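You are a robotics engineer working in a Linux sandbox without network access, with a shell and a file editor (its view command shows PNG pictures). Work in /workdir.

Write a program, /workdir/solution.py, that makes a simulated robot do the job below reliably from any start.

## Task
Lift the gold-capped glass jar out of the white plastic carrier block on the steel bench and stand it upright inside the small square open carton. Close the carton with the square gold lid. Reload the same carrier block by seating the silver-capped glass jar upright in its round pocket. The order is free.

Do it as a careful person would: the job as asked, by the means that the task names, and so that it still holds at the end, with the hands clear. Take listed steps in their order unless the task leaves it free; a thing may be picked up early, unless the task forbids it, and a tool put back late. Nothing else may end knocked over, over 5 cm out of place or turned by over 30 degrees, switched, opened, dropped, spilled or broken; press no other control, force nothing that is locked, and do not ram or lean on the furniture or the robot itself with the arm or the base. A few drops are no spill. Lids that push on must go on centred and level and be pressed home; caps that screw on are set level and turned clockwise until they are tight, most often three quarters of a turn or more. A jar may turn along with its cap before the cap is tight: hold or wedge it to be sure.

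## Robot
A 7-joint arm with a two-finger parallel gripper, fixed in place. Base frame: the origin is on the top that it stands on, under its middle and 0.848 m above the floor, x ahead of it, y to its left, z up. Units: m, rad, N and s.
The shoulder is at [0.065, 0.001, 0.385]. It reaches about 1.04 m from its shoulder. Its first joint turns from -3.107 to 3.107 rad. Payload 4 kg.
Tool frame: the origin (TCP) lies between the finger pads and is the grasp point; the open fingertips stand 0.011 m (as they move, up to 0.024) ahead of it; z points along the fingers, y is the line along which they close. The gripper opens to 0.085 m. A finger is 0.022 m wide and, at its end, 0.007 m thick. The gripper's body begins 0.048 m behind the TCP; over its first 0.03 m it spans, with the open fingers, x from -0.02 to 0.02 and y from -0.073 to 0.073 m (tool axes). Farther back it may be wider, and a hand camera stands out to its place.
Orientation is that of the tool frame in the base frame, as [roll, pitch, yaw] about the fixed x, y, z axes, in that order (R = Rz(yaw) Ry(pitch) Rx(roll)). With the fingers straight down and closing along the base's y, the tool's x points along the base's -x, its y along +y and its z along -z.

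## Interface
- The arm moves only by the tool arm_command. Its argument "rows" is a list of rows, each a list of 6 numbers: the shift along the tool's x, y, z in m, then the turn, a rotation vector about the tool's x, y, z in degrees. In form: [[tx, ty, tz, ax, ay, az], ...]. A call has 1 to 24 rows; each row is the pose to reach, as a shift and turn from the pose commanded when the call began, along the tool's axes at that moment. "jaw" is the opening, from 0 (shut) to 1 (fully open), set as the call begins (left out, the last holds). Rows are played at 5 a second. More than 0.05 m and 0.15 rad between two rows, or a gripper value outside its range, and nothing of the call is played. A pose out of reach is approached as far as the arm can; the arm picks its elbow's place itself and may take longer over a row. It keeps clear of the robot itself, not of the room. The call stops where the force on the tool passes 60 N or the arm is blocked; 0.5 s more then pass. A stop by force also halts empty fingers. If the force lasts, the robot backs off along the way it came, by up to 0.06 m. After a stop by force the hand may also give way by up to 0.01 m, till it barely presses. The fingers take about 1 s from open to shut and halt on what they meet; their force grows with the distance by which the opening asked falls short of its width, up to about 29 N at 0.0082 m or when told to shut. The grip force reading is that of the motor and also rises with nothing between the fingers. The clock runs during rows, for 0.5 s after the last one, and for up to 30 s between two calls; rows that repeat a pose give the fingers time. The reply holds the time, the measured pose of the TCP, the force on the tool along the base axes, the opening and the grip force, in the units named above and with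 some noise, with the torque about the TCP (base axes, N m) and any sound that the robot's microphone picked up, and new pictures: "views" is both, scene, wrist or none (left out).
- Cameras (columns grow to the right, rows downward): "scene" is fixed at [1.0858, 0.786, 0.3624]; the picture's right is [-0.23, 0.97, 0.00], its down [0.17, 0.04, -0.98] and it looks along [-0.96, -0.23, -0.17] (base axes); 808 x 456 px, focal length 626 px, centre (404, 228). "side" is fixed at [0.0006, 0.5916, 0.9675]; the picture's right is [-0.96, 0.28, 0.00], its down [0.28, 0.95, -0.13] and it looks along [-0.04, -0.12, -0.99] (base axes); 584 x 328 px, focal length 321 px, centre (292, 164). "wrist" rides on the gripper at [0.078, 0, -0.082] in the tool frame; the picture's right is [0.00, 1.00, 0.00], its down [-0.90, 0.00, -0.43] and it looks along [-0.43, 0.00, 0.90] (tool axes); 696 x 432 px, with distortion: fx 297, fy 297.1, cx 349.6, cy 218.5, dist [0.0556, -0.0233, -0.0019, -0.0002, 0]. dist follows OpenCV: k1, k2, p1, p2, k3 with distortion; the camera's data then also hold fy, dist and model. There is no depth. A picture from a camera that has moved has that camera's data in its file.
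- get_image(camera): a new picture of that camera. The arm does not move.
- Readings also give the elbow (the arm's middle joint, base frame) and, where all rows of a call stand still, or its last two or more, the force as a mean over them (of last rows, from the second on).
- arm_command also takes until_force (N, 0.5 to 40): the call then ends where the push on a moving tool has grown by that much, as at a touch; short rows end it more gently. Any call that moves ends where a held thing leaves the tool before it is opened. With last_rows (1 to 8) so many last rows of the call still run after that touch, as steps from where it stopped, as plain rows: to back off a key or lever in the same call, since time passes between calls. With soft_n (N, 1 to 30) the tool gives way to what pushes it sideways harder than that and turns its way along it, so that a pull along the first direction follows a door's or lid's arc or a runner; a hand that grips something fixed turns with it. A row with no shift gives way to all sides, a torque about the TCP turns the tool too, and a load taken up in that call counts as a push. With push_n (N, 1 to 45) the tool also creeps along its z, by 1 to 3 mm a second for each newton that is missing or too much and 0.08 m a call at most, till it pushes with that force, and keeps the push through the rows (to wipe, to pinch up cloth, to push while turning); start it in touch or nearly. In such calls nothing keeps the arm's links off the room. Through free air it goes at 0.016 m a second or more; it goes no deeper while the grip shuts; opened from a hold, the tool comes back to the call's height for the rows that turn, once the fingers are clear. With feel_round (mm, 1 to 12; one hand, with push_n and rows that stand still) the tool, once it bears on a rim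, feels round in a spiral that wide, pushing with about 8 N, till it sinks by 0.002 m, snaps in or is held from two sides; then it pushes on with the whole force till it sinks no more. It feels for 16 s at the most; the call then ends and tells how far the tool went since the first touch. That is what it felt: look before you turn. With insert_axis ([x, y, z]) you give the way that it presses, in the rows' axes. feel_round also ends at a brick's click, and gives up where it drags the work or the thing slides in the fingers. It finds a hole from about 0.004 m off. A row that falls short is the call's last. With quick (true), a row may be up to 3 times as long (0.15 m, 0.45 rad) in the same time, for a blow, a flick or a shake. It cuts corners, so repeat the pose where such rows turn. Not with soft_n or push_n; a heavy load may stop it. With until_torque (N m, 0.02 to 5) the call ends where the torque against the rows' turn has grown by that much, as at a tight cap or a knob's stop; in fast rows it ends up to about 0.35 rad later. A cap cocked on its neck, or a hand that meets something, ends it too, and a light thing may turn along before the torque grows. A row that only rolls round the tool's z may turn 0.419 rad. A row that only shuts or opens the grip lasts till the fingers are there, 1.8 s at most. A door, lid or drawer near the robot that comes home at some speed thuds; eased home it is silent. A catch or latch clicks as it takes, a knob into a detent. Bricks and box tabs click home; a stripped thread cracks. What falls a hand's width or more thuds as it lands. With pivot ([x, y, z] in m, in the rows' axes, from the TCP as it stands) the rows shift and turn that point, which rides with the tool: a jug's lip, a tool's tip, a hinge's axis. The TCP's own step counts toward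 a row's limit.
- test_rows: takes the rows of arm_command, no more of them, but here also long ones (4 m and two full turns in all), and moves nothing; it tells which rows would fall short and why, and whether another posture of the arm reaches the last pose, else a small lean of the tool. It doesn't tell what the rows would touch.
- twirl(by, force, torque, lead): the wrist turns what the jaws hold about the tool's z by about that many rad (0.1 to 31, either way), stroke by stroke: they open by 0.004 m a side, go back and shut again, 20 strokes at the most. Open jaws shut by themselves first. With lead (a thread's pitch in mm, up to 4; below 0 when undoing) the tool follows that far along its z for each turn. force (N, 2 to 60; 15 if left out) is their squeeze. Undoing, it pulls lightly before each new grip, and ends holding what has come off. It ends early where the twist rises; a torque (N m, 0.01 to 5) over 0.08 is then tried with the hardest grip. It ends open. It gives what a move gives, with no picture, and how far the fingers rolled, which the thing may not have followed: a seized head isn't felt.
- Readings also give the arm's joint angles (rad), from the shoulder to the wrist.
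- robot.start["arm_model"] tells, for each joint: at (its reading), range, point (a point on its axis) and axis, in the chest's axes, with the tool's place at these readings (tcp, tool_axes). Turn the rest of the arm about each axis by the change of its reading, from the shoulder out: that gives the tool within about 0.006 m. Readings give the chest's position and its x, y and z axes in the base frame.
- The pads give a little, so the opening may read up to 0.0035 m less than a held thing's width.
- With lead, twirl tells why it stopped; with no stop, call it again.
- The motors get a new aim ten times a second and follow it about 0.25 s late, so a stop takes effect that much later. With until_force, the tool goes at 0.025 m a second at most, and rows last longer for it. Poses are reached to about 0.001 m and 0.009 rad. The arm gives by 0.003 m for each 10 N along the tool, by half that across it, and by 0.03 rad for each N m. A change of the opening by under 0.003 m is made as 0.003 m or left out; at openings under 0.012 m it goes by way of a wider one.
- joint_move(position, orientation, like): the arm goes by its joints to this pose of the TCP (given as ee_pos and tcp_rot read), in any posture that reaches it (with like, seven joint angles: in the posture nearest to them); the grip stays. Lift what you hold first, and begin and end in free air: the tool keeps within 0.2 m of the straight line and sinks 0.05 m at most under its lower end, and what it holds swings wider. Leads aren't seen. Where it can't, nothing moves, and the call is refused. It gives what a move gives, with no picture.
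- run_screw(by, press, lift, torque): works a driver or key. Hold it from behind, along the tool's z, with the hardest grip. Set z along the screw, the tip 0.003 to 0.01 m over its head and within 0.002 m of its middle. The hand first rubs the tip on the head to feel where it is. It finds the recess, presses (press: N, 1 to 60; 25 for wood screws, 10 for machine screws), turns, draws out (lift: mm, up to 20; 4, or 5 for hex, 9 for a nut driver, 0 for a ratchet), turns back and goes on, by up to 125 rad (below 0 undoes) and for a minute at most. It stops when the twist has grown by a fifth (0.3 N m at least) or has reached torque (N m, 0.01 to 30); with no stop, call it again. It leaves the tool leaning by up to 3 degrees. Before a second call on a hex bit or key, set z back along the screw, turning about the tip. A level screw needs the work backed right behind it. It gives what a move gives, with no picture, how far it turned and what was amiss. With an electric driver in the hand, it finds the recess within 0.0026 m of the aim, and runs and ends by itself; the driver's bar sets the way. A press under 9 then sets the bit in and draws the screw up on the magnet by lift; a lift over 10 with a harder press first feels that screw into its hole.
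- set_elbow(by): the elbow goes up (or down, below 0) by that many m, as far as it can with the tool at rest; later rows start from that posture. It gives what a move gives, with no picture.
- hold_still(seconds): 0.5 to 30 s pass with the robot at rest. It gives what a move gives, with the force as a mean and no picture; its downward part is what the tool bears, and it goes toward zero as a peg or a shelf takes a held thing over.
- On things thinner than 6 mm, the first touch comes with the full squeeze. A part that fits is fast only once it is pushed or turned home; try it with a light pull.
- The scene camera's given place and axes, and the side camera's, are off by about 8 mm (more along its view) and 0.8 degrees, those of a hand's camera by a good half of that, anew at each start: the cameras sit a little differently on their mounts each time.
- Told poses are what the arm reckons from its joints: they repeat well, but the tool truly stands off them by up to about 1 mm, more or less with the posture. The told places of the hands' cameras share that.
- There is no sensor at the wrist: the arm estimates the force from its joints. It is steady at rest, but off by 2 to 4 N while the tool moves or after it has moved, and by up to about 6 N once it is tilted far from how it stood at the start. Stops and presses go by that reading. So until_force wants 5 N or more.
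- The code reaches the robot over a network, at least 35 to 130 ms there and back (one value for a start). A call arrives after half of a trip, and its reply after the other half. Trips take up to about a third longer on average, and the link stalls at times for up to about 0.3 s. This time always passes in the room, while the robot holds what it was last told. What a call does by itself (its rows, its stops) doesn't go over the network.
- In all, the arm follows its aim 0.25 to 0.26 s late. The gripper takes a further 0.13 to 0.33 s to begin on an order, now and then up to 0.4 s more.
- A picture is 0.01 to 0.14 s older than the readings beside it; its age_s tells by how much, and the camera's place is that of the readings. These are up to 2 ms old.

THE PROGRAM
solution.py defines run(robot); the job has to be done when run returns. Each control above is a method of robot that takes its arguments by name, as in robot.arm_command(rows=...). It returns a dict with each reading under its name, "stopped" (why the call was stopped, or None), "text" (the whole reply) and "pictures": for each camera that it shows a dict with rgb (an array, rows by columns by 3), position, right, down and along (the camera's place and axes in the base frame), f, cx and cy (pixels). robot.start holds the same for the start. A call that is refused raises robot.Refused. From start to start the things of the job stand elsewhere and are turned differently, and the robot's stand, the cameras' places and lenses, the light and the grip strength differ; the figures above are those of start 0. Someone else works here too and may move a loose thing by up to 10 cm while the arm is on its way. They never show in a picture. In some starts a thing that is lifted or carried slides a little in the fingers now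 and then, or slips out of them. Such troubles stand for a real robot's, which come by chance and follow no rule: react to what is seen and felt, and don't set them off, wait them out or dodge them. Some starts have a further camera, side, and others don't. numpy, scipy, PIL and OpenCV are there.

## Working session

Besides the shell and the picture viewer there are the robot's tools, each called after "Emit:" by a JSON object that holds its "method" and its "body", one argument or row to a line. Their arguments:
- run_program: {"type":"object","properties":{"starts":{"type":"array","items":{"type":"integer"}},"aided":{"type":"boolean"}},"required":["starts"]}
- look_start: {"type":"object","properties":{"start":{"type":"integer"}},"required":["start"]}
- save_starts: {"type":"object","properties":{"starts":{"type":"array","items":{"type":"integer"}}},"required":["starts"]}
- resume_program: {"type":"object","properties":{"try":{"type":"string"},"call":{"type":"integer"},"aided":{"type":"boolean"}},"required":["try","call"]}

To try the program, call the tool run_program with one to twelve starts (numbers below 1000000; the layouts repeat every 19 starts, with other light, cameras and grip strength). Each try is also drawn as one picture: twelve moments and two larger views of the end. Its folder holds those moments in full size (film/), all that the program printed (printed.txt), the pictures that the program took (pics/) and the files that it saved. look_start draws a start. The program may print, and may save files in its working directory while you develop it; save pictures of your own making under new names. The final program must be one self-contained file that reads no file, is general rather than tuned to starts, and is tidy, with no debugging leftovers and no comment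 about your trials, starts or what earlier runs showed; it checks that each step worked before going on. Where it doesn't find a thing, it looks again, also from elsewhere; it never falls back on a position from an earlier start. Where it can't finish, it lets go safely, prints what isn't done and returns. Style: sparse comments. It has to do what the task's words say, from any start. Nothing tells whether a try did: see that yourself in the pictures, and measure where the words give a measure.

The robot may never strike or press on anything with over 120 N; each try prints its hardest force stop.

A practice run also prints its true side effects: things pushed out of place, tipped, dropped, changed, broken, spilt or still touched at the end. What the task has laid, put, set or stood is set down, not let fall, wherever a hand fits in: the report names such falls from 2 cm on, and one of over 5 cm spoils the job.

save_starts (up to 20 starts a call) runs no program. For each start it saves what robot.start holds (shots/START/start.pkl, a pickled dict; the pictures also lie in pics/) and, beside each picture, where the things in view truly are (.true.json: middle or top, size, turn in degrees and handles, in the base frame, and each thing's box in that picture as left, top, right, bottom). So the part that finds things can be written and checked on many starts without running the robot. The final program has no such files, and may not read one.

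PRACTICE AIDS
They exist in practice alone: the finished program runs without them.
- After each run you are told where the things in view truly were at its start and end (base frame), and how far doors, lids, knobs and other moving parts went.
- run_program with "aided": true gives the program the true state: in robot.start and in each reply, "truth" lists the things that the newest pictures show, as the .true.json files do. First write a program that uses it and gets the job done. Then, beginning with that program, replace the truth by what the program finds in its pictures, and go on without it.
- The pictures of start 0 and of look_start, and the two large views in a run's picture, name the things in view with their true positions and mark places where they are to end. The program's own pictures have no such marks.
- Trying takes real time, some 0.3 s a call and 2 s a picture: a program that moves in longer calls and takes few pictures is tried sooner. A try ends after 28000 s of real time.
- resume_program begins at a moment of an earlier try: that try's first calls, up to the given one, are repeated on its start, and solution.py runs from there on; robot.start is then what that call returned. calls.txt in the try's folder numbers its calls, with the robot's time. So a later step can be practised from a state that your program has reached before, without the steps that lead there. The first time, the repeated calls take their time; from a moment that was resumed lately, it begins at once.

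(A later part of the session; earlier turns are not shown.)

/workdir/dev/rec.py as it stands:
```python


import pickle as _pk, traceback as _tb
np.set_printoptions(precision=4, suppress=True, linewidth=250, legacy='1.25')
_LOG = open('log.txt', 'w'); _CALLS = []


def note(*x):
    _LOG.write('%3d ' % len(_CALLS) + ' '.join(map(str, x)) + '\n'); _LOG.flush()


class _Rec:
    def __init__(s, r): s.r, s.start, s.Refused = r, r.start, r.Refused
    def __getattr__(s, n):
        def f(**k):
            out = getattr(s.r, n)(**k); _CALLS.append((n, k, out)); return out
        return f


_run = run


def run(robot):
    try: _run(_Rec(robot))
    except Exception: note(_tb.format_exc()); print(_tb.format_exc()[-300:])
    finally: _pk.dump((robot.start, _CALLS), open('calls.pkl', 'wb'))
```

View /workdir/tmp/s.png

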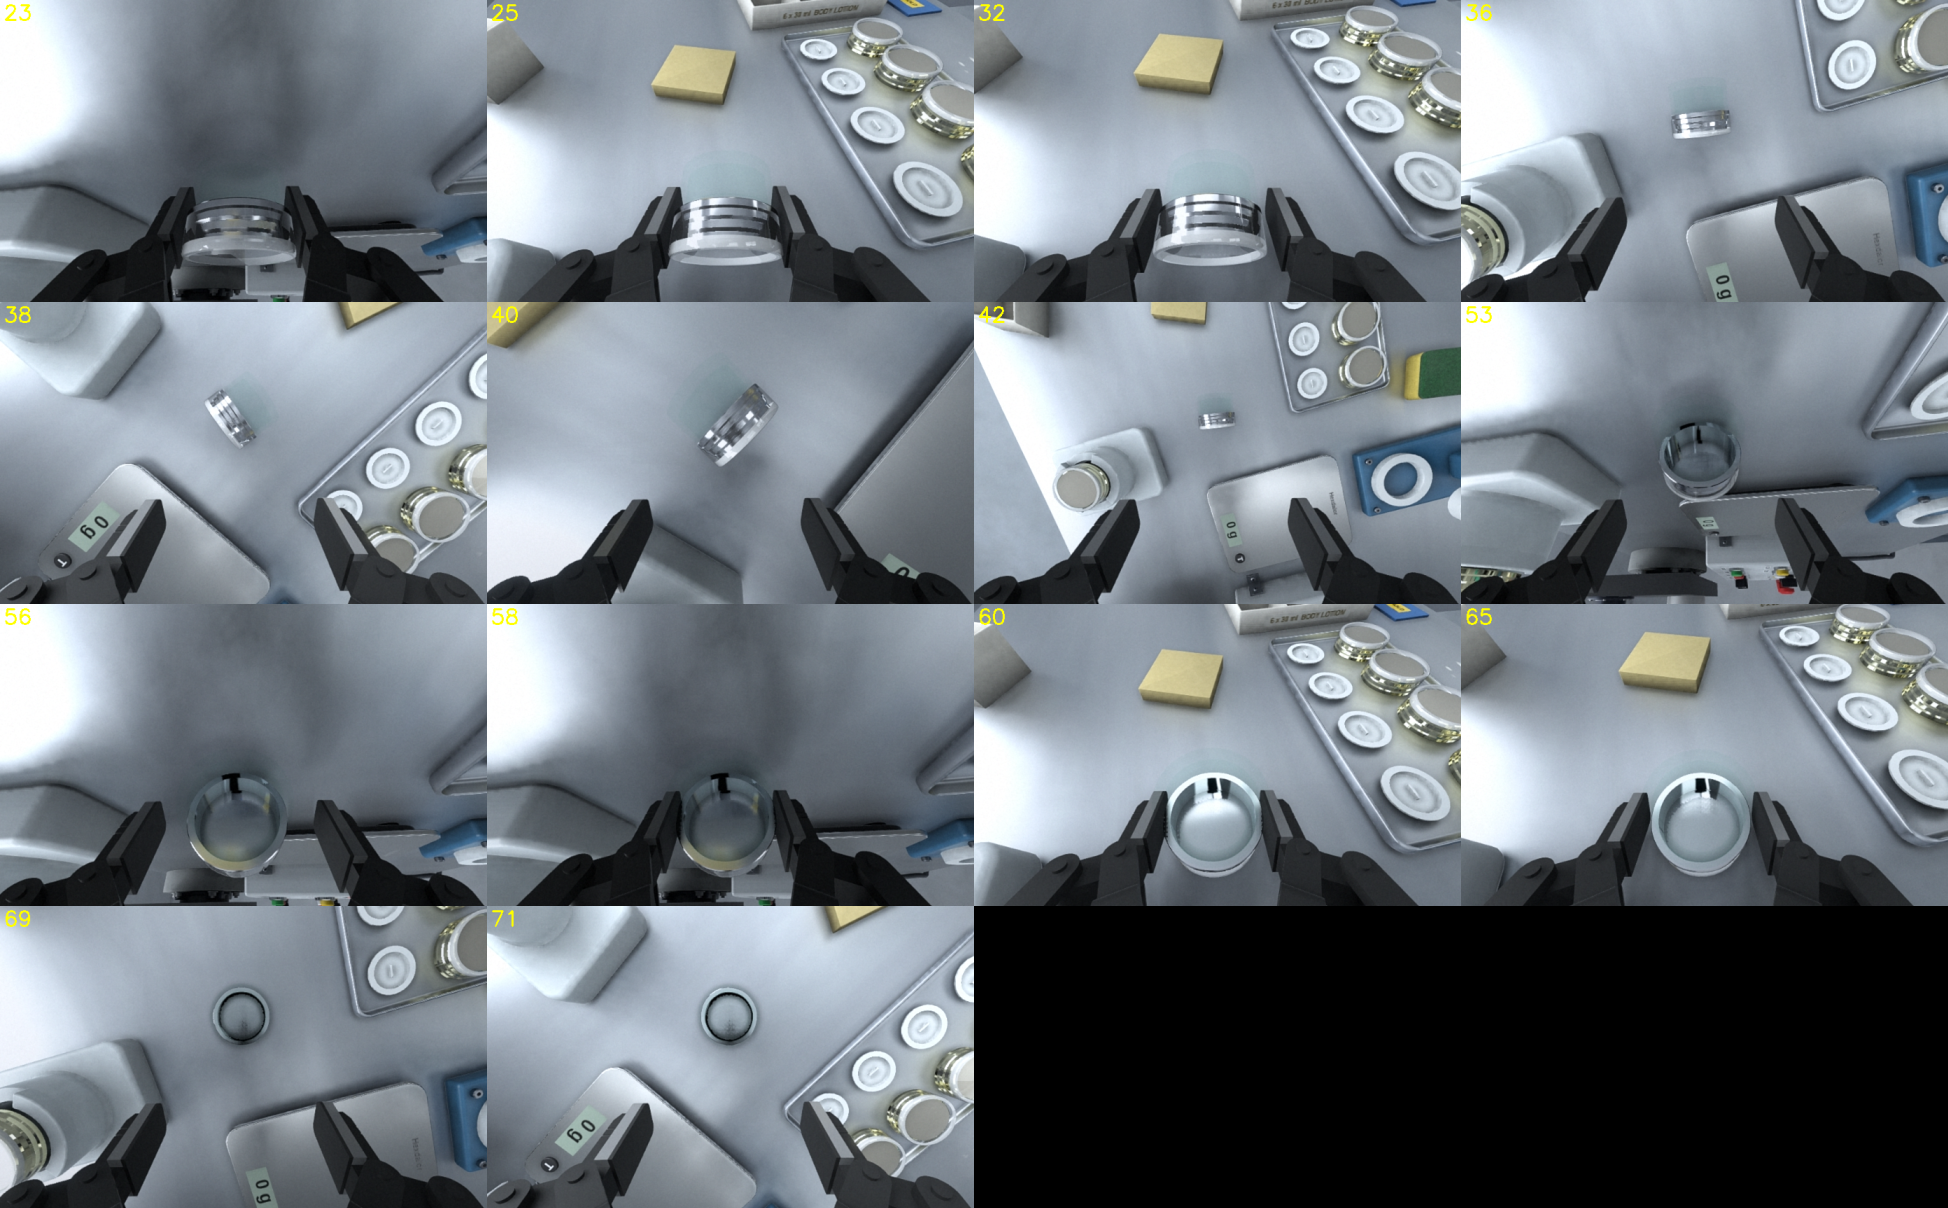

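```bash
cd /workdir && ls && wc -l src/*.py && cat build.py && cat src/a_base.py && cat src/b_see.py
```

```text
__pycache__
build.py
dev
lg.sh
lib0.py
lib1.py
pics
pr.sh
runs
shots
show.py
solution.py
src
start0
tmp
   54 src/a_base.py
  302 src/b_see.py
  150 src/c_arm.py
  247 src/d_bench.py
  207 src/e_job.py
   14 src/plan0.py
  974 total
import sys,glob,re
mode=sys.argv[1]; parts=[]
for f in sorted(glob.glob('/workdir/src/[a-z]_*.py')):
    L=[l for l in open(f).read().split('\n') if not l.endswith('# build: drop') and not (mode=='final' and l.endswith('# dev'))]
    parts.append('\n'.join(L).strip('\n'))
s='\n\n\n'.join(parts)+'\n'
if mode!='final':
    for extra in sys.argv[2:]: s+=open(extra).read()
    s+=open('/workdir/dev/rec.py').read()
open('/workdir/solution.py','w').write(s); print(len(s.split('\n')),'lines')
"""Packs the gold-capped jar in its carton, closes it, and reloads the carrier with the silver-capped jar."""
import cv2
import numpy as np
from scipy import fft, ndimage
from scipy.optimize import least_squares
from scipy.spatial.transform import Rotation

rad = np.radians
UP = np.array([0.0, 0.0, 1.0])
SHOULDER = np.array([0.06, 0.0, 0.385])
JAW = 0.085
# The robot's own mast and base plate, as blocks for clearance().
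ROBOT_BLOCKS = ((-0.053, 0.19, 0, 0, 0, 0.035, 2.0), (0.02, 0.05, 0, 0.12, 0.18, 0, 0.1))

JAR_R, JAR_H, CAP_H = 0.028, 0.049, 0.021
BOX_W, BOX_H, BOX_FLOOR = 0.068, 0.054, 0.003
LID_W, LID_H, LID_SEATED = 0.077, 0.016, 0.058
COLLAR_R, COLLAR_H, POCKET_FLOOR, SEATED = 0.0405, 0.089, 0.062, 0.111
BASE_L, BASE_W, BASE_H = 0.147, 0.111, 0.038


def unit(az):
    return np.array([np.cos(az), np.sin(az), 0.0])


def wrap(a, period=2 * np.pi):
    return (a + period / 2) % period - period / 2


def turn(vec):
    return Rotation.from_rotvec(vec).as_matrix()


def radial(p):
    return np.arctan2(p[1] - SHOULDER[1], p[0] - SHOULDER[0])


def at(p, z):
    return np.array([p[0], p[1], z])


def apart(p, q):
    return float(np.hypot(p[0] - q[0], p[1] - q[1]))


def frame(az, tilt):
    """Tool axes: fingers leaning by tilt towards az, closing level, camera on the az side."""
    z = np.sin(tilt) * unit(az) - np.cos(tilt) * UP
    x = np.cos(tilt) * unit(az) + np.sin(tilt) * UP
    return np.c_[x, np.cross(z, x), z]


def fingertip(width):
    return np.interp(width, [0, 0.03, 0.056, 0.077, 0.085], [0.0242, 0.0236, 0.0199, 0.014, 0.0109])
from a_base import *  # build: drop

# ---------------------------------------------------------------- edge models

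GREY, YELLOW = 0, 1
ALWAYS, FACING, AVERTED, INSIDE, BESIDE = range(5)


def circle(r, z, n, arc=np.pi):
    a = (np.arange(n // 2) + 0.5) / (n // 2) * arc - arc / 2
    normal = np.array([unit(t) for t in np.r_[a, a + np.pi]])
    return normal * r + z * UP, normal


def rectangle(length, width, z, n, part=0.85):
    points, normals = [], []
    for k in range(4):
        out, side = (length, width) if k % 2 == 0 else (width, length)
        for t in np.linspace(-part, part, n // 4):
            points.append(unit(k * np.pi / 2) * out / 2 + unit((k + 1) * np.pi / 2) * t * side / 2 + z * UP)
            normals.append(unit(k * np.pi / 2))
    return np.array(points), np.array(normals)


class Shape:
    """Level outlines below the middle of a thing's top. Each has a channel, a sign
    (1: inner side brighter, -1: darker, 0: either) and a rule for when it shows.
    band holds points that are all lit alike."""

    def __init__(self, period, opening, *outlines, band=None):
        self.period, self.opening, self.band = period, opening, band
        self.points = np.vstack([o[0][0] for o in outlines])
        self.normals = np.vstack([o[0][1] for o in outlines])
        self.channel, self.sign, self.rule = (
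            np.concatenate([np.full(len(o[0][0]), o[k]) for o in outlines]) for k in (1, 2, 3))
        self.size = np.hypot(*self.points[:, :2].T).max()

    def shown(self, eye):
        ray = eye - self.points
        facing = np.sum(ray * self.normals, 1) > 0
        rim = self.points[:, :2] - ray[:, :2] * (self.points[:, 2] / ray[:, 2])[:, None]
        reach = np.abs(rim).max(1) if self.period == np.pi / 2 else np.hypot(*rim.T)
        middle = np.hypot(*((rim + self.points[:, :2]) / 2).T)
        beside = np.minimum(reach, middle) > COLLAR_R + 0.004
        return np.choose(self.rule, [True, facing, ~facing, reach < self.opening, beside])


CAP = Shape(0, 0,
            (circle(0.0276, 0, 48), GREY, 0, ALWAYS),
            (circle(0.0245, 0, 48), GREY, 0, ALWAYS),
            band=np.vstack([circle(r, 0, 48)[0] for r in (0.0254, 0.0267)]))
LID = Shape(np.pi / 2, 0,
            (rectangle(LID_W, LID_W, 0, 56), YELLOW, 1, AVERTED),
            (rectangle(LID_W, LID_W, 0, 56), GREY, 1, FACING),
            (rectangle(LID_W, LID_W, -LID_H, 56), YELLOW, 1, FACING))
RIM = ((rectangle(BOX_W, BOX_W, 0, 56), GREY, 0, ALWAYS),
       (rectangle(0.062, 0.062, 0, 56), GREY, -1, ALWAYS))
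EMPTY_BOX = Shape(np.pi / 2, 0.030, *RIM,
                  (rectangle(0.062, 0.062, BOX_FLOOR - BOX_H, 32), GREY, -1, INSIDE))
BOX = Shape(np.pi / 2, 0, *RIM)
BLOCK = ((rectangle(BASE_L - 0.0015, BASE_W - 0.0015, BASE_H - COLLAR_H, 80, 0.75), GREY, 0, BESIDE),)
LOADED_CARRIER = Shape(np.pi, 0, *BLOCK,
                       (circle(COLLAR_R, 0, 24, rad(100)), GREY, 1, FACING),
                       (circle(0.0276, SEATED - COLLAR_H, 24), GREY, 0, ALWAYS),
                       (circle(0.0245, SEATED - COLLAR_H, 24), GREY, 0, ALWAYS))
EMPTY_CARRIER = Shape(np.pi, 0.028, *BLOCK,
                      (circle(COLLAR_R, 0, 40, rad(100)), GREY, 1, ALWAYS),
                      (circle(0.0297, 0, 32, rad(100)), GREY, -1, ALWAYS),
                      (circle(0.0286, POCKET_FLOOR - COLLAR_H, 48), GREY, -1, INSIDE))


# ---------------------------------------------------------------- pictures

def sample(image, uv):
    uv = np.asarray(uv, np.float32)
    flat = uv.reshape(len(uv), -1, 2)
    out = cv2.remap(image, flat[..., 0], flat[..., 1], cv2.INTER_LINEAR)
    return out.reshape(uv.shape[:-1] + image.shape[2:])


class View:
    """A picture with its camera. mount is the hand camera's error: a turn and a shift in its own axes."""

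    def __init__(self, picture, mount=None):
        self.picture = picture
        self.mount = np.zeros(6) if mount is None else mount
        u, _, vt = np.linalg.svd(np.array([picture['right'], picture['down'], picture['along']]).T)
        self.told_axes, self.told_eye = u @ vt, np.array(picture['position'])
        self.rgb = np.asarray(picture['rgb'], np.float32)
        r, g, b = np.moveaxis(cv2.GaussianBlur(self.rgb, (0, 0), 0.7) + 12, 2, 0)
        self.grey = 120 * np.log((r + g + b) / 3 + 30)
        self.yellow = cv2.GaussianBlur(100 * np.log((r + g) / (2 * b)), (0, 0), 0.7)
        self.slopes = np.dstack([cv2.Sobel(c, cv2.CV_32F, dx, 1 - dx, scale=0.125)
                                 for c in (self.grey, self.yellow) for dx in (1, 0)])
        self.tcp = self.tool = None
        self.free = np.zeros(self.grey.shape, np.float32)
        self.free[3:-3, 3:-3] = 1

    @property
    def eye(self):
        return self.told_eye + self.told_axes @ self.mount[3:]

    @property
    def axes(self):
        return self.told_axes @ turn(self.mount[:3])

    def project(self, points):
        p = self.picture
        c = (points - self.eye) @ self.axes
        depth = np.maximum(c[..., 2], 1e-3)
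        x, y = np.clip(c[..., 0] / depth, -1.6, 1.6), np.clip(c[..., 1] / depth, -1.2, 1.2)
        k1, k2, p1, p2, k3 = p.get('dist', np.zeros(5))
        r2 = x * x + y * y
        gain = 1 + r2 * (k1 + r2 * (k2 + r2 * k3))
        u = p['f'] * (x * gain + 2 * p1 * x * y + p2 * (r2 + 2 * x * x)) + p['cx']
        v = p.get('fy', p['f']) * (y * gain + p1 * (r2 + 2 * y * y) + 2 * p2 * x * y) + p['cy']
        return np.where(c[..., 2:] > 0.01, np.stack([u, v], -1), -99)

    def cast(self, uv, z):
        """Where a pixel's ray meets the level z."""
        p = self.picture
        lens = np.array([[p['f'], 0, p['cx']], [0, p.get('fy', p['f']), p['cy']], [0, 0, 1]])
        x, y = cv2.undistortPoints(np.float64(uv).reshape(1, 1, 2), lens, p.get('dist', np.zeros(5)))[0, 0]
        ray = self.axes @ [x, y, 1]
        return self.eye + ray * (z - self.eye[2]) / min(ray[2], -0.02)

    def hide(self, points, margin):
        hull = cv2.convexHull(np.round(self.project(points)).astype(np.int32))
        cv2.fillConvexPoly(self.free, hull, 0)
        cv2.polylines(self.free, [hull], True, 0, 2 * margin)

    def hide_fingers(self, tcp, axes, width):
        self.tcp, self.tool = tcp, axes
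        tip, y = fingertip(width), width / 2
        pad = [(0.011, y, tip), (0.011, y + 0.008, tip), (0.011, y, tip - 0.04), (0.012, y + 0.02, tip - 0.04)]
        link = [(0.018, y + 0.004, tip - 0.04), (0.018, y + 0.028, tip - 0.045), (0.02, 0.012, -0.075),
                (0.02, 0.07, -0.065)]
        for part in (pad, link):
            for side in (-1, 1):
                corners = np.array([(s * x, side * y, z) for x, y, z in part for s in (-1, 1)])
                self.hide(tcp + corners @ axes.T, 6 if self.mount.any() else 22)
        self.free[-14:] = 0

    def outline(self, shape, origin, axes):
        """The shape's points in the picture, their outward normals there, and which of them show."""
        points = origin + shape.points @ axes.T
        uv = self.project(points)
        along = self.project(points + 1e-4 * np.cross(UP, shape.normals) @ axes.T) - uv
        normal = along[:, ::-1] * [-1, 1] / (np.linalg.norm(along, axis=1)[:, None] + 1e-9)
        shown = shape.shown((self.eye - origin) @ axes)
        return uv, normal, shown, shown & (sample(self.free, uv) > 0.99)

    def edges(self, shape, uv, normal, offsets):
        """Edge strength and edge likeness (-1 to 1) at offsets along the normals."""
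        slopes = sample(self.slopes, uv[:, None] + offsets[:, None] * normal[:, None])
        g = np.where(shape.channel[:, None, None] == GREY, slopes[..., :2], slopes[..., 2:])
        across = -np.sum(g * normal[:, None], 2)
        power = np.sum(g * g, 2)
        across = np.where(shape.sign[:, None] == 0, np.abs(across), np.maximum(across * shape.sign[:, None], 0))
        return across, np.maximum(2 * across ** 2 - power, -0.3 * power) / (power + 1.5)

    def match(self, shape, origin, axes):
        """How well the shape fits there (up to 1), and the share of it that is in sight."""
        uv, normal, shown, seen = self.outline(shape, origin, axes)
        if seen.sum() < 8:
            return 0.0, 0.0
        likeness = self.edges(shape, uv, normal, np.array([-0.6, 0, 0.6]))[1].max(1)
        score = float(likeness[seen].mean())
        if shape.band is not None:
            uv = self.project(origin + shape.band @ axes.T)
            grey = sample(self.grey, uv)[sample(self.free, uv) > 0.99]
            score -= 0.02 * np.abs(grey - np.median(grey)).mean() - 0.08 if len(grey) else 0
        return score, seen.sum() / shown.sum()

    def fit(self, shape, place, start, spread, spans):
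        """Moves the numbers that place() turns into a pose until the shape lies on the picture's edges."""
        x, spread = np.array(start, float), np.array(spread, float)
        for span in spans:
            uv, normal, _, seen = self.outline(shape, *place(x))
            offsets = np.arange(-span, span + 0.1, 0.25)
            strength, likeness = self.edges(shape, uv, normal, offsets)
            peak = (strength >= np.roll(strength, 1, 1)) & (strength > np.roll(strength, -1, 1))
            peak[:, [0, -1]] = False
            merit = peak * np.maximum(likeness, 0) * strength ** 0.3 * np.exp(-(offsets / span) ** 2)
            best = merit.argmax(1)
            rows = np.arange(len(uv))
            weight = seen * peak[rows, best] * np.maximum(likeness[rows, best], 0)
            slope = np.array([np.sum((self.outline(shape, *place(x + 0.01 * step))[0] - uv) * normal, 1) * 100
                              for step in np.diag(spread)]).T
            move = np.zeros(len(x))
            for _ in range(4):
                w = weight / (1 + ((offsets[best] - slope @ move) / (0.3 * span)) ** 2)
                move = np.linalg.solve(slope.T * w @ slope + np.eye(len(x)),
                                       slope.T * w @ offsets[best] - (x - start) / spread)
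            x += move * spread
        return x

    def settle(self, shape, place, starts, spread):
        """The best fit that can be reached from any of the starts."""
        def merit(x):
            return self.match(shape, *place(x))[0]

        starts = sorted(starts, key=merit, reverse=True)[:3]
        spans = (4, 3, 2, 2) if shape.band is None else (2, 2, 1.5)
        return max((self.fit(shape, place, x, spread, spans) for x in starts), key=merit)

    def search(self, shape, z, around, radius, count):
        """The best fitting places (x, y, yaw) of an upright shape with its top at z."""
        cell = np.clip(np.linalg.norm(self.eye - at(around, z)) / 380, 0.0006, 0.002)
        n = fft.next_fast_len(int(2 * (radius + shape.size) / cell) + 4)
        line = (np.arange(n) - n // 2) * cell
        xs, ys = np.meshgrid(around[0] + line, around[1] + line, indexing='ij')
        used = np.isin(shape.rule, (ALWAYS, AVERTED, BESIDE))
        layers = []
        for level in np.unique(shape.points[used, 2]):
            pick = used & (shape.points[:, 2] == level)
            uv = self.project(np.dstack([xs, ys, np.full_like(xs, z + level)]))
            plane = sample((self.grey, self.yellow)[shape.channel[pick][0]], uv)
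            g = cv2.Sobel(plane, cv2.CV_32F, 0, 1, scale=0.125) + 1j * cv2.Sobel(plane, cv2.CV_32F, 1, 0, scale=0.125)
            field = ndimage.gaussian_filter(g * g / (np.abs(g) ** 2 + 2) * (sample(self.free, uv) > 0.99), 0.7)
            layers.append((pick, fft.fft2(field.astype(np.complex64))))
        best, yaws = np.full((n, n), -1.0), np.zeros((n, n))
        for yaw in np.arange(0, shape.period + 1e-6, 0.003 / shape.size):
            total = 0
            for pick, spectrum in layers:
                i, j = np.round(shape.points[pick] @ turn(yaw * UP).T / cell).astype(int)[:, :2].T
                normal = shape.normals[pick] @ turn(yaw * UP).T
                kernel = np.zeros((n, n), np.complex64)
                np.add.at(kernel, (i, j), (normal[:, 0] + 1j * normal[:, 1]) ** 2)
                total = total + spectrum * np.conj(fft.fft2(kernel))
            score = fft.ifft2(total).real / used.sum()
            yaws[score > best] = yaw
            best = np.maximum(best, score)
        peaks = (best == ndimage.maximum_filter(best, int(0.008 / cell))) & (best > 0.1)
        peaks &= np.hypot(xs - around[0], ys - around[1]) < radius
        order = np.argsort(-best[peaks])[:count]
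        return np.c_[xs[peaks], ys[peaks], yaws[peaks]][order]

    def find(self, shape, z, around, radius, count=6):
        """Sightings of an upright shape, the best first."""
        found = []
        for x, y, yaw in self.search(shape, z, around, radius, count):
            top = np.array([x, y, z])
            ray = top - self.eye
            basis = np.c_[np.eye(3)[:, :2], ray]

            def place(v):
                return top + basis @ v[:3], turn(v[3] * UP)

            steps = [0] if shape.band is None else np.arange(-4, 5) * 0.0012
            starts = [(dx, dy, 0, yaw) for dx in steps for dy in steps]
            v = self.settle(shape, place, starts, [0.005, 0.005, 0.002 / np.linalg.norm(ray), 0.1])
            found.append(Sighting(self, shape, z, place(v)[0], v[3], *self.match(shape, *place(v))))
        return sorted(found, key=lambda s: -s.score * min(1, s.share / 0.8))


class Sighting:
    def __init__(self, view, shape, z, top, yaw, score, share):
        self.view, self.shape, self.z, self.score, self.share = view, shape, z, score, share
        self.local = (top - view.eye) @ view.axes
        self.heading = unit(yaw) @ view.axes

    @property
    def top(self):
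        ray = self.view.axes @ self.local
        return self.view.eye + ray * (self.z - self.view.eye[2]) / ray[2]

    @property
    def height(self):
        """The top's height as told by its size in the picture."""
        return (self.view.eye + self.view.axes @ self.local)[2]

    @property
    def yaw(self):
        x, y, _ = self.view.axes @ self.heading
        return np.arctan2(y, x)

    def tint(self, inner, outer):
        """Median yellowness of a ring around the top's middle."""
        points = np.vstack([circle(r, 0, 24)[0] for r in np.linspace(inner, outer, 4)])
        uv = self.view.project(self.top + points)
        values = sample(self.view.yellow, uv)[sample(self.view.free, uv) > 0.99]
        return float(np.median(values)) if len(values) else 0.0


def calibrate(mount, groups):
    """Sets the mount so that the sightings within each group, of one thing at one place, agree."""
    groups = [g for g in groups if g]

    def errors(x):
        axes, out = turn(x[:3]), [x[:3] / 0.008, x[3:6] / 0.004]
        for k, group in enumerate(groups):
            for s in group:
                local = ((at(x[6 + 2 * k:], s.z) - s.view.told_eye) @ s.view.told_axes - x[3:6]) @ axes
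                reach = np.linalg.norm(s.local)
                ray = s.local / reach
                out.append(np.cross(local, ray) / (0.0005 + 0.0015 * reach))
                out.append([(local @ ray - reach) / (0.0007 + 0.06 * reach ** 2)])
        return np.concatenate(out)

    start = np.concatenate([mount] + [g[-1].top[:2] for g in groups])
    mount[:] = least_squares(errors, start, loss='soft_l1', f_scale=1.5, x_scale=0.001).x[:6]
```

```bash
cd /workdir && cat src/c_arm.py src/d_bench.py
```

```text
from b_see import *  # build: drop

# ---------------------------------------------------------------- the arm


class Setback(Exception):
    """A step did not go as it should."""


class Slipped(Setback):
    """The held thing has left the fingers."""


class Pose:
    def __init__(self, p, az, tilt):
        self.p, self.tilt = np.array(p, float), tilt
        self.az = radial(p) + wrap(az - radial(p))
        self.axes = frame(az, tilt)

    def shifted(self, shift):
        return Pose(self.p + shift, self.az, self.tilt)

    def raised_to(self, z):
        return self.shifted(max(0, z - self.p[2]) * UP)

    def towards(self, goal, step):
        """Evenly spaced poses on the straight way to the goal."""
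        swing = wrap(goal.az - radial(goal.p)) - wrap(self.az - radial(self.p)) + wrap(radial(goal.p) - radial(self.p))
        lean = goal.tilt - self.tilt
        n = int(np.ceil(max(1, np.linalg.norm(goal.p - self.p) / step, np.hypot(swing, lean) / 0.12)))
        return [Pose(self.p + f * (goal.p - self.p), self.az + f * swing, self.tilt + f * lean)
                for f in np.arange(1, n + 1) / n]


def strain(p, axes):
    """Grows as the wrist comes too far from the shoulder or too near; infinite out of reach."""
    d = np.linalg.norm(p - 0.3095 * axes[:, 2] - SHOULDER, axis=-1)
    return np.where((d > 0.729) | (d < 0.26), np.inf, 40 * np.maximum(d - 0.70, 0) + 10 * np.maximum(0.34 - d, 0))


def hand_spheres(width):
    tip, y = fingertip(width), width / 2
    finger = [(0.007, y + 0.0035, tip - 0.004, 0.004), (-0.007, y + 0.0035, tip - 0.004, 0.004),
              (0, y + 0.005, tip - 0.016, 0.011), (0, y + 0.009, tip - 0.032, 0.014),
              (0, max(y + 0.01, 0.03), -0.045, 0.024), (0, 0.048, -0.07, 0.025)]
    body = [(0, 0, -0.085, 0.04), (0, 0, -0.12, 0.043), (0, 0, -0.16, 0.047), (0, 0, -0.2, 0.048),
            (0, 0, -0.25, 0.05), (0, 0, -0.31, 0.055), (0.078, 0, -0.095, 0.032), (0.055, 0, -0.17, 0.045)]
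    return np.array([(x, side * y, z, r) for x, y, z, r in finger for side in (-1, 1)] + body)


def clearance(p, axes, spheres, blocks):
    """Least gap between the hand at p and upright blocks (x, y, yaw, half length, half width, rounding, height)."""
    c = p[..., None, :] + spheres[:, :3] @ axes.T
    gap = np.ones(c.shape[:-1])
    for x, y, yaw, length, width, rounding, height in blocks:
        q = np.abs((c - [x, y, 0]) @ turn(yaw * UP))[..., :2] - [length, width]
        side = np.linalg.norm(np.maximum(q, 0), axis=-1) + np.minimum(q.max(-1), 0) - rounding
        above = c[..., 2] - height
        gap = np.minimum(gap, np.hypot(np.maximum(side, 0), np.maximum(above, 0))
                         + np.minimum(np.maximum(side, above), 0))
    return (gap - spheres[:, 3]).min(-1)


def lowest(pose, spheres):
    return (pose.p[2] + spheres[:, :3] @ pose.axes[2] - spheres[:, 3]).min()


class Arm:
    def __init__(self, robot):
        self.robot, self.reply = robot, robot.start
        self.mount = np.zeros(6)
        self.aim, self.aim_axes = self.tcp, self.axes

    @property
    def tcp(self):
        return np.array(self.reply['ee_pos'])

    @property
    def axes(self):
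        return Rotation.from_euler('xyz', self.reply['tcp_rot']).as_matrix()

    @property
    def width(self):
        return self.reply['width']

    @property
    def pose(self):
        az = np.arctan2(-self.aim_axes[0, 1], self.aim_axes[1, 1]) + np.pi
        return Pose(self.aim, az, np.arctan2(self.aim_axes[:, 2] @ unit(az), -self.aim_axes[2, 2]))

    def play(self, poses, **options):
        """Plays the poses and tells whether the arm was stopped on the way."""
        rows = [np.r_[(q.p - self.aim) @ self.aim_axes,
                      Rotation.from_matrix(self.aim_axes.T @ q.axes).as_rotvec(degrees=True)].tolist() for q in poses]
        self.reply = self.robot.arm_command(rows=rows, **options)
        stop, goal = self.reply['stopped'], poses[-1]
        note('  play', goal.p, np.degrees([goal.az, goal.tilt]).round(), (self.tcp - goal.p) * 1e3, self.reply['force'], self.width, self.reply['gripper_force'], stop or '', self.reply.get('sound', ''))  # dev
        trust = 0 if stop else 0.5
        self.aim = self.tcp + trust * (goal.p - self.tcp)
        self.aim_axes = turn(trust * Rotation.from_matrix(goal.axes @ self.axes.T).as_rotvec()) @ self.axes
        if stop and 'left the tool' in stop:
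            raise Slipped('it slipped out of the fingers')
        return bool(stop)

    def move(self, *goals, step=0.04, rest=0):
        poses = []
        for here, goal in zip((self.pose,) + goals, goals):
            poses += here.towards(goal, step)
        poses += poses[-1:] * rest
        for k in range(0, len(poses), 24):
            if self.play(poses[k:k + 24]):
                raise Setback('the arm was stopped on its way')
        for _ in range(3):
            if np.linalg.norm(self.tcp - goals[-1].p) < 0.003:
                return
            self.aim, self.aim_axes = self.tcp, self.axes
            self.play(self.pose.towards(goals[-1], step)[:24])
        raise Setback('the arm did not get there')

    def stay(self, rows, **options):
        self.reply = self.robot.arm_command(rows=[[0.0] * 6] * rows, **options)
        note('  stay', options, self.reply['force'], self.width, self.reply['gripper_force'], self.reply['stopped'] or '', self.reply.get('sound', ''))  # dev
        return np.array(self.reply.get('mean force', self.reply['force']))

    def feel(self, goal, force):
        """Moves slowly until something pushes back; gives the distance left to the goal."""
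        way = goal.p - self.pose.p
        way /= np.linalg.norm(way) + 1e-9
        idle = self.stay(2)
        for _ in range(6):
            poses = self.pose.towards(goal, 0.004)
            poses = poses[:24]
            stopped = self.play(poses, until_force=force)
            if not stopped:
                self.aim = poses[-1].p
            left = (goal.p - self.tcp) @ way
            if left < 0.001 or (not stopped and len(poses) < 24):
                break
            if stopped and (idle - self.stay(2)) @ way > 0.4 * force:
                break
        return max(left, 0)

    def jaw(self, width):
        self.stay(1, jaw=float(width / JAW))

    def look(self):
        self.stay(2, views='wrist')
        view = View(self.reply['pictures']['wrist'], self.mount)
        view.hide_fingers(self.tcp, self.axes, self.width)
        return view
from c_arm import *  # build: drop

# ---------------------------------------------------------------- what stands where


class Thing:
    """top is the middle of its top; None while its place is unknown."""

    def __init__(self, name, shape, z):
        self.name, self.shape, self.z = name, shape, z
        self.top, self.yaw, self.sightings = None, 0.0, []

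    def put(self, top, yaw=None, shape=None):
        self.top, self.z, self.sightings = np.array(top), top[2], []
        self.yaw = self.yaw if yaw is None else yaw
        self.shape = shape or self.shape

    def points(self):
        return self.top + self.shape.points @ turn(self.yaw * UP).T


def credible(sighting, share=0.6):
    reach = np.linalg.norm(sighting.local)
    good = {CAP: 0.66, LID: 0.8, BOX: 0.72, EMPTY_BOX: 0.72}.get(sighting.shape, 0.62)
    return (sighting.score > good and sighting.share > share
            and abs(sighting.height - sighting.z) < 0.005 + 0.1 * reach ** 2
            and (sighting.shape is not LID or sighting.tint(0.005, 0.03) > sighting.tint(0.07, 0.09) + 15))


def crossing(sightings):
    """The point nearest to the sightings' rays, and how far it lies from them."""
    rays = [s.view.axes @ s.local / np.linalg.norm(s.local) for s in sightings]
    across = [np.eye(3) - np.outer(r, r) for r in rays]
    point = np.linalg.lstsq(np.vstack(across), np.concatenate([a @ s.view.eye for a, s in zip(across, sightings)]),
                            rcond=None)[0]
    return point, max(np.linalg.norm(a @ (point - s.view.eye)) for a, s in zip(across, sightings))


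def crowding(sighting):
    """The share of edges in a ring around a thing; near 0 on the bare bench."""
    size = sighting.shape.size
    ring = np.vstack([circle(size + r, 0, 60)[0] for r in np.arange(0.008, 0.03, 0.002)])
    uv = sighting.view.project(at(sighting.top, sighting.z * 0.6) + ring)
    slope = np.linalg.norm(sample(sighting.view.slopes, uv)[:, :2], axis=1)[sample(sighting.view.free, uv) > 0.99]
    return float(np.mean(slope > 3)) if len(slope) else 0.0


def rank(views, shape, z):
    """Groups of sightings in several wide views that may be one thing of that shape, the likeliest first."""
    found = [v.find(shape, z, v.cast((v.picture['cx'], 0.8 * v.picture['cy']), z), 0.42, 16 if shape is CAP else 8)
             for v in views]
    found = [[s for s in f if s.score > 0.5 and s.share > 0.5 and apart(s.top, SHOULDER) < 1.05] for f in found]
    ranked = []
    for seed in sum(found, []):
        group = [max(near, key=lambda s: s.score) for f in found
                 if (near := [s for s in f if apart(s.top, seed.top) < 0.015])]
        if any(set(group) & set(other) for _, other in ranked):
            continue
        point, miss = crossing(group) if len(group) > 1 else (at(seed.top, z + 0.02), 0)
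        merit = (np.mean([s.score - 0.6 * crowding(s) for s in group]) - 8 * abs(point[2] - z) - 20 * miss)
        ranked.append((merit, group))
    ranked.sort(key=lambda r: -r[0])
    note('rank', z, [(round(m, 2), len(g), g[-1].top[:2].round(3).tolist()) for m, g in ranked[:3]])  # dev
    return [group for merit, group in ranked if merit > 0.3]


def lid_bearing(pictures):
    """The direction in which the fixed cameras show the gold lid, if they do."""
    found = []
    for picture in pictures.values():
        view = View(picture)
        mask = (view.yellow > np.median(view.yellow) + 20).astype(np.uint8)
        _, _, stats, middles = cv2.connectedComponentsWithStats(mask)
        for k in np.argsort(-stats[:, 4])[1:10]:
            spot = view.cast(middles[k], LID_H / 2)
            if stats[k, 4] > 60 and 0.25 < apart(spot, SHOULDER) < 1.1:
                found += [s for s in view.find(LID, LID_H, spot, 0.06, 2) if s.score > 0.6 and s.share > 0.8]
    return radial(max(found, key=lambda s: s.score).top) if found else None


class Bench:
    """Keeps track of the things, and moves the hand among them."""

    def __init__(self, robot):
        self.arm = Arm(robot)
        self.carrier = Thing('carrier block', LOADED_CARRIER, COLLAR_H)
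        self.carton = Thing('carton', EMPTY_BOX, BOX_H)
        self.lid = Thing('lid', LID, LID_H)
        self.gold = Thing('gold-capped jar', CAP, SEATED)
        self.silver = Thing('silver-capped jar', CAP, JAR_H)
        self.things = (self.lid, self.carton, self.carrier, self.gold, self.silver)
        self.groups, self.wide, self.view, self.held = [], [], None, None
        self.bearing = lid_bearing(robot.start['pictures'])
        if self.bearing is None:
            self.bearing = radial(self.arm.tcp)

    def blocks(self, *without):
        out = list(ROBOT_BLOCKS)
        for t in self.things:
            if t.top is None or t in without or (self.held and t is self.held.thing):
                continue
            x, y = t.top[:2]
            if t is self.carrier:
                out += [(x, y, t.yaw, BASE_L / 2, BASE_W / 2, 0, BASE_H + 0.003), (x, y, 0, 0, 0, COLLAR_R, COLLAR_H)]
            elif t.shape is CAP:
                out.append((x, y, 0, 0, 0, JAR_R, t.z))
            else:
                half = (LID_W if t is self.lid else BOX_W) / 2
                out.append((x, y, t.yaw, half, half, 0, t.z))
        return out

    def spheres(self):
        hand = hand_spheres(self.arm.width)
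        return np.vstack([hand, self.held.spheres()]) if self.held else hand

    def travel(self, goal, rest=2):
        """Goes to the goal by the lowest way that is clear."""
        spheres, blocks, here = self.spheres(), self.blocks(), self.arm.pose

        def gap(pose):
            return clearance(pose.p, pose.axes, spheres, blocks)

        margin = min(0.015, gap(here) - 0.001, gap(goal) - 0.001)
        far = apart(here.p, goal.p) > 0.03
        first, last = (q.shifted(far * max(0, 0.035 - lowest(q, spheres)) * UP) for q in (here, goal))
        routes = [[first, last, goal]] + [[first.raised_to(z), last.raised_to(z), goal]
                                          for z in np.arange(min(first.p[2], last.p[2]), 0.33, 0.015)]

        def faults(route):
            path = [q for a, b in zip([here] + route, route) for q in a.towards(b, 0.01)]
            return sum(max(0, margin - gap(q)) + 0.001 * np.isinf(strain(q.p, q.axes)) for q in path)

        route = next((r for r in routes if not faults(r)), None) or min(routes, key=faults)
        self.arm.move(*route, step=0.02 if self.held else 0.04, rest=rest)

    def look(self):
        self.view = self.arm.look()
        if self.held:
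            self.held.check(self.view, self.arm)
        return self.view

    def vantage(self, thing, near, lift=0.0):
        """A clear pose, turned like near and close to it, from which the hand's camera sees the thing."""
        back, side, up = np.mgrid[-0.04:0.241:0.02, -0.12:0.121:0.04, lift:lift + 0.221:0.02].reshape(3, -1)
        shifts = -back[:, None] * unit(near.az) + side[:, None] * near.axes[:, 1] + up[:, None] * UP
        places = near.p + shifts
        points = np.vstack([thing.points()[::3], thing.top + circle(thing.shape.size * 0.75 + 0.012, 0, 12)[0]])
        as_now = self.view.tcp + (points - places[:, None]) @ near.axes @ self.view.tool.T
        hidden = 1 - sample(self.view.free, self.view.project(as_now)).mean(1)
        spheres = self.spheres()
        gap = np.minimum(clearance(places, near.axes, spheres, self.blocks()), lowest(near, spheres) + up - 0.025)
        cost = (np.linalg.norm(shifts * [1, 1, 2 if self.held else 1], axis=1) + np.abs(side) + 1.5 * hidden
                + 100 * np.maximum(0.011 - gap, 0) + 0.02 * strain(places, near.axes))
        if not np.isfinite(cost.min()):
            raise Setback(f'the {thing.name} is out of reach')
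        return near.shifted(shifts[cost.argmin()])

    def spot(self, thing, radius=0.012, share=0.6):
        """Looks for the thing in the newest picture; gives how far it has moved, or None if it isn't seen."""
        found = self.view.find(thing.shape, thing.z, thing.top, radius, 2 if radius < 0.02 else 8)
        note('spot', thing.name, radius, [(s.top[:2].round(4).tolist(), round(s.score, 2), round(s.share, 2), round((s.height - s.z) * 1e3, 1)) for s in found[:2]])  # dev
        others = [t for t in self.things if t is not thing and t.shape is thing.shape and t.top is not None]
        found = [s for s in found if credible(s, share) and all(apart(s.top, t.top) > 0.03 for t in others)]
        if not found:
            return None
        seen = found[0]
        moved = apart(seen.top, thing.top)
        if thing.shape.period:
            moved += abs(wrap(seen.yaw - thing.yaw, thing.shape.period)) * thing.shape.size
        if moved > 0.007:
            thing.sightings = []
        self.record(thing, [seen])
        return moved

    def record(self, thing, sightings):
        if not thing.sightings:
            self.groups.append(thing.sightings)
        thing.sightings += sightings
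        if not self.held:
            calibrate(self.arm.mount, self.groups[-10:])
        thing.top, thing.yaw = sightings[-1].top, sightings[-1].yaw
        if thing is self.carrier:
            for jar in (self.gold, self.silver):
                if jar.z == SEATED:
                    jar.top = at(thing.top, SEATED)

    def overhead(self, spot, height, swing=0.0):
        """A pose within reach whose camera is about that far from the spot and looks at it."""
        for tilt in rad(np.arange(15, 66, 5)):
            axes = frame(radial(spot) + swing, tilt)
            p = spot - axes @ [0.078 - 0.24 * height, 0, 0.97 * height - 0.083]
            if strain(p, axes) < 0.5:
                break
        return Pose(p, radial(spot) + swing, tilt)

    def observe(self, thing, near, lift=0.0):
        """Finds the thing again from close by; gives how far it has moved."""
        self.travel(self.vantage(thing, near, lift))
        self.look()
        moved = self.spot(thing)
        if moved is None:
            moved = self.spot(thing, 0.13)
        if moved is None:
            self.travel(self.vantage(thing, near, lift + 0.14).shifted(-0.04 * unit(near.az)))
            self.look()
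            moved = self.spot(thing, 0.15)
        if moved is None:
            thing.top = None
            raise Setback(f'the {thing.name} is not where it was')
        return moved

    def survey(self, bearing):
        """Three wide views of the bench in that direction, from well above everything."""
        self.arm.move(self.arm.pose.raised_to(0.2))
        self.wide = []
        for reach, side, swing in ((0.48, 0.12, -10), (0.55, -0.07, 20), (0.65, 0.08, -5)):
            place = at(SHOULDER, 0.47) + reach * unit(bearing) + side * unit(bearing + np.pi / 2)
            self.arm.move(self.arm.pose.raised_to(0.47), Pose(place, bearing + rad(swing), rad(28)), rest=2)
            self.wide.append(self.look())

    def discover(self):
        """Finds all things whose place is unknown."""
        def missing():
            return [t for t in self.things if t.top is None and t.z != SEATED]

        for offset in (0, 25, -25, 70, -70):
            if not missing():
                return
            self.survey(self.bearing + rad(offset))
            guesses = {}
            for thing in missing():
                guesses[thing] = rank(self.wide, thing.shape, thing.z)[:3]
                if guesses[thing]:
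                    thing.sightings = []
                    self.record(thing, guesses[thing][0])
            for k, (thing, groups) in enumerate(guesses.items()):
                for group in groups:
                    thing.top, thing.yaw = group[-1].top, group[-1].yaw
                    self.travel(self.overhead(thing.top, 0.26, rad(35) * (-1) ** k))
                    self.look()
                    if self.spot(thing) is not None or self.spot(thing, 0.13) is not None:
                        break
                    thing.sightings.clear()
                    thing.top, thing.sightings = None, []
            note('mount', self.arm.mount * 1e3, [(t.name, t.top, np.degrees(t.yaw).round()) for t in self.things])  # dev
        if missing():
            raise Setback('not found: ' + ', '.join(t.name for t in missing()))
```

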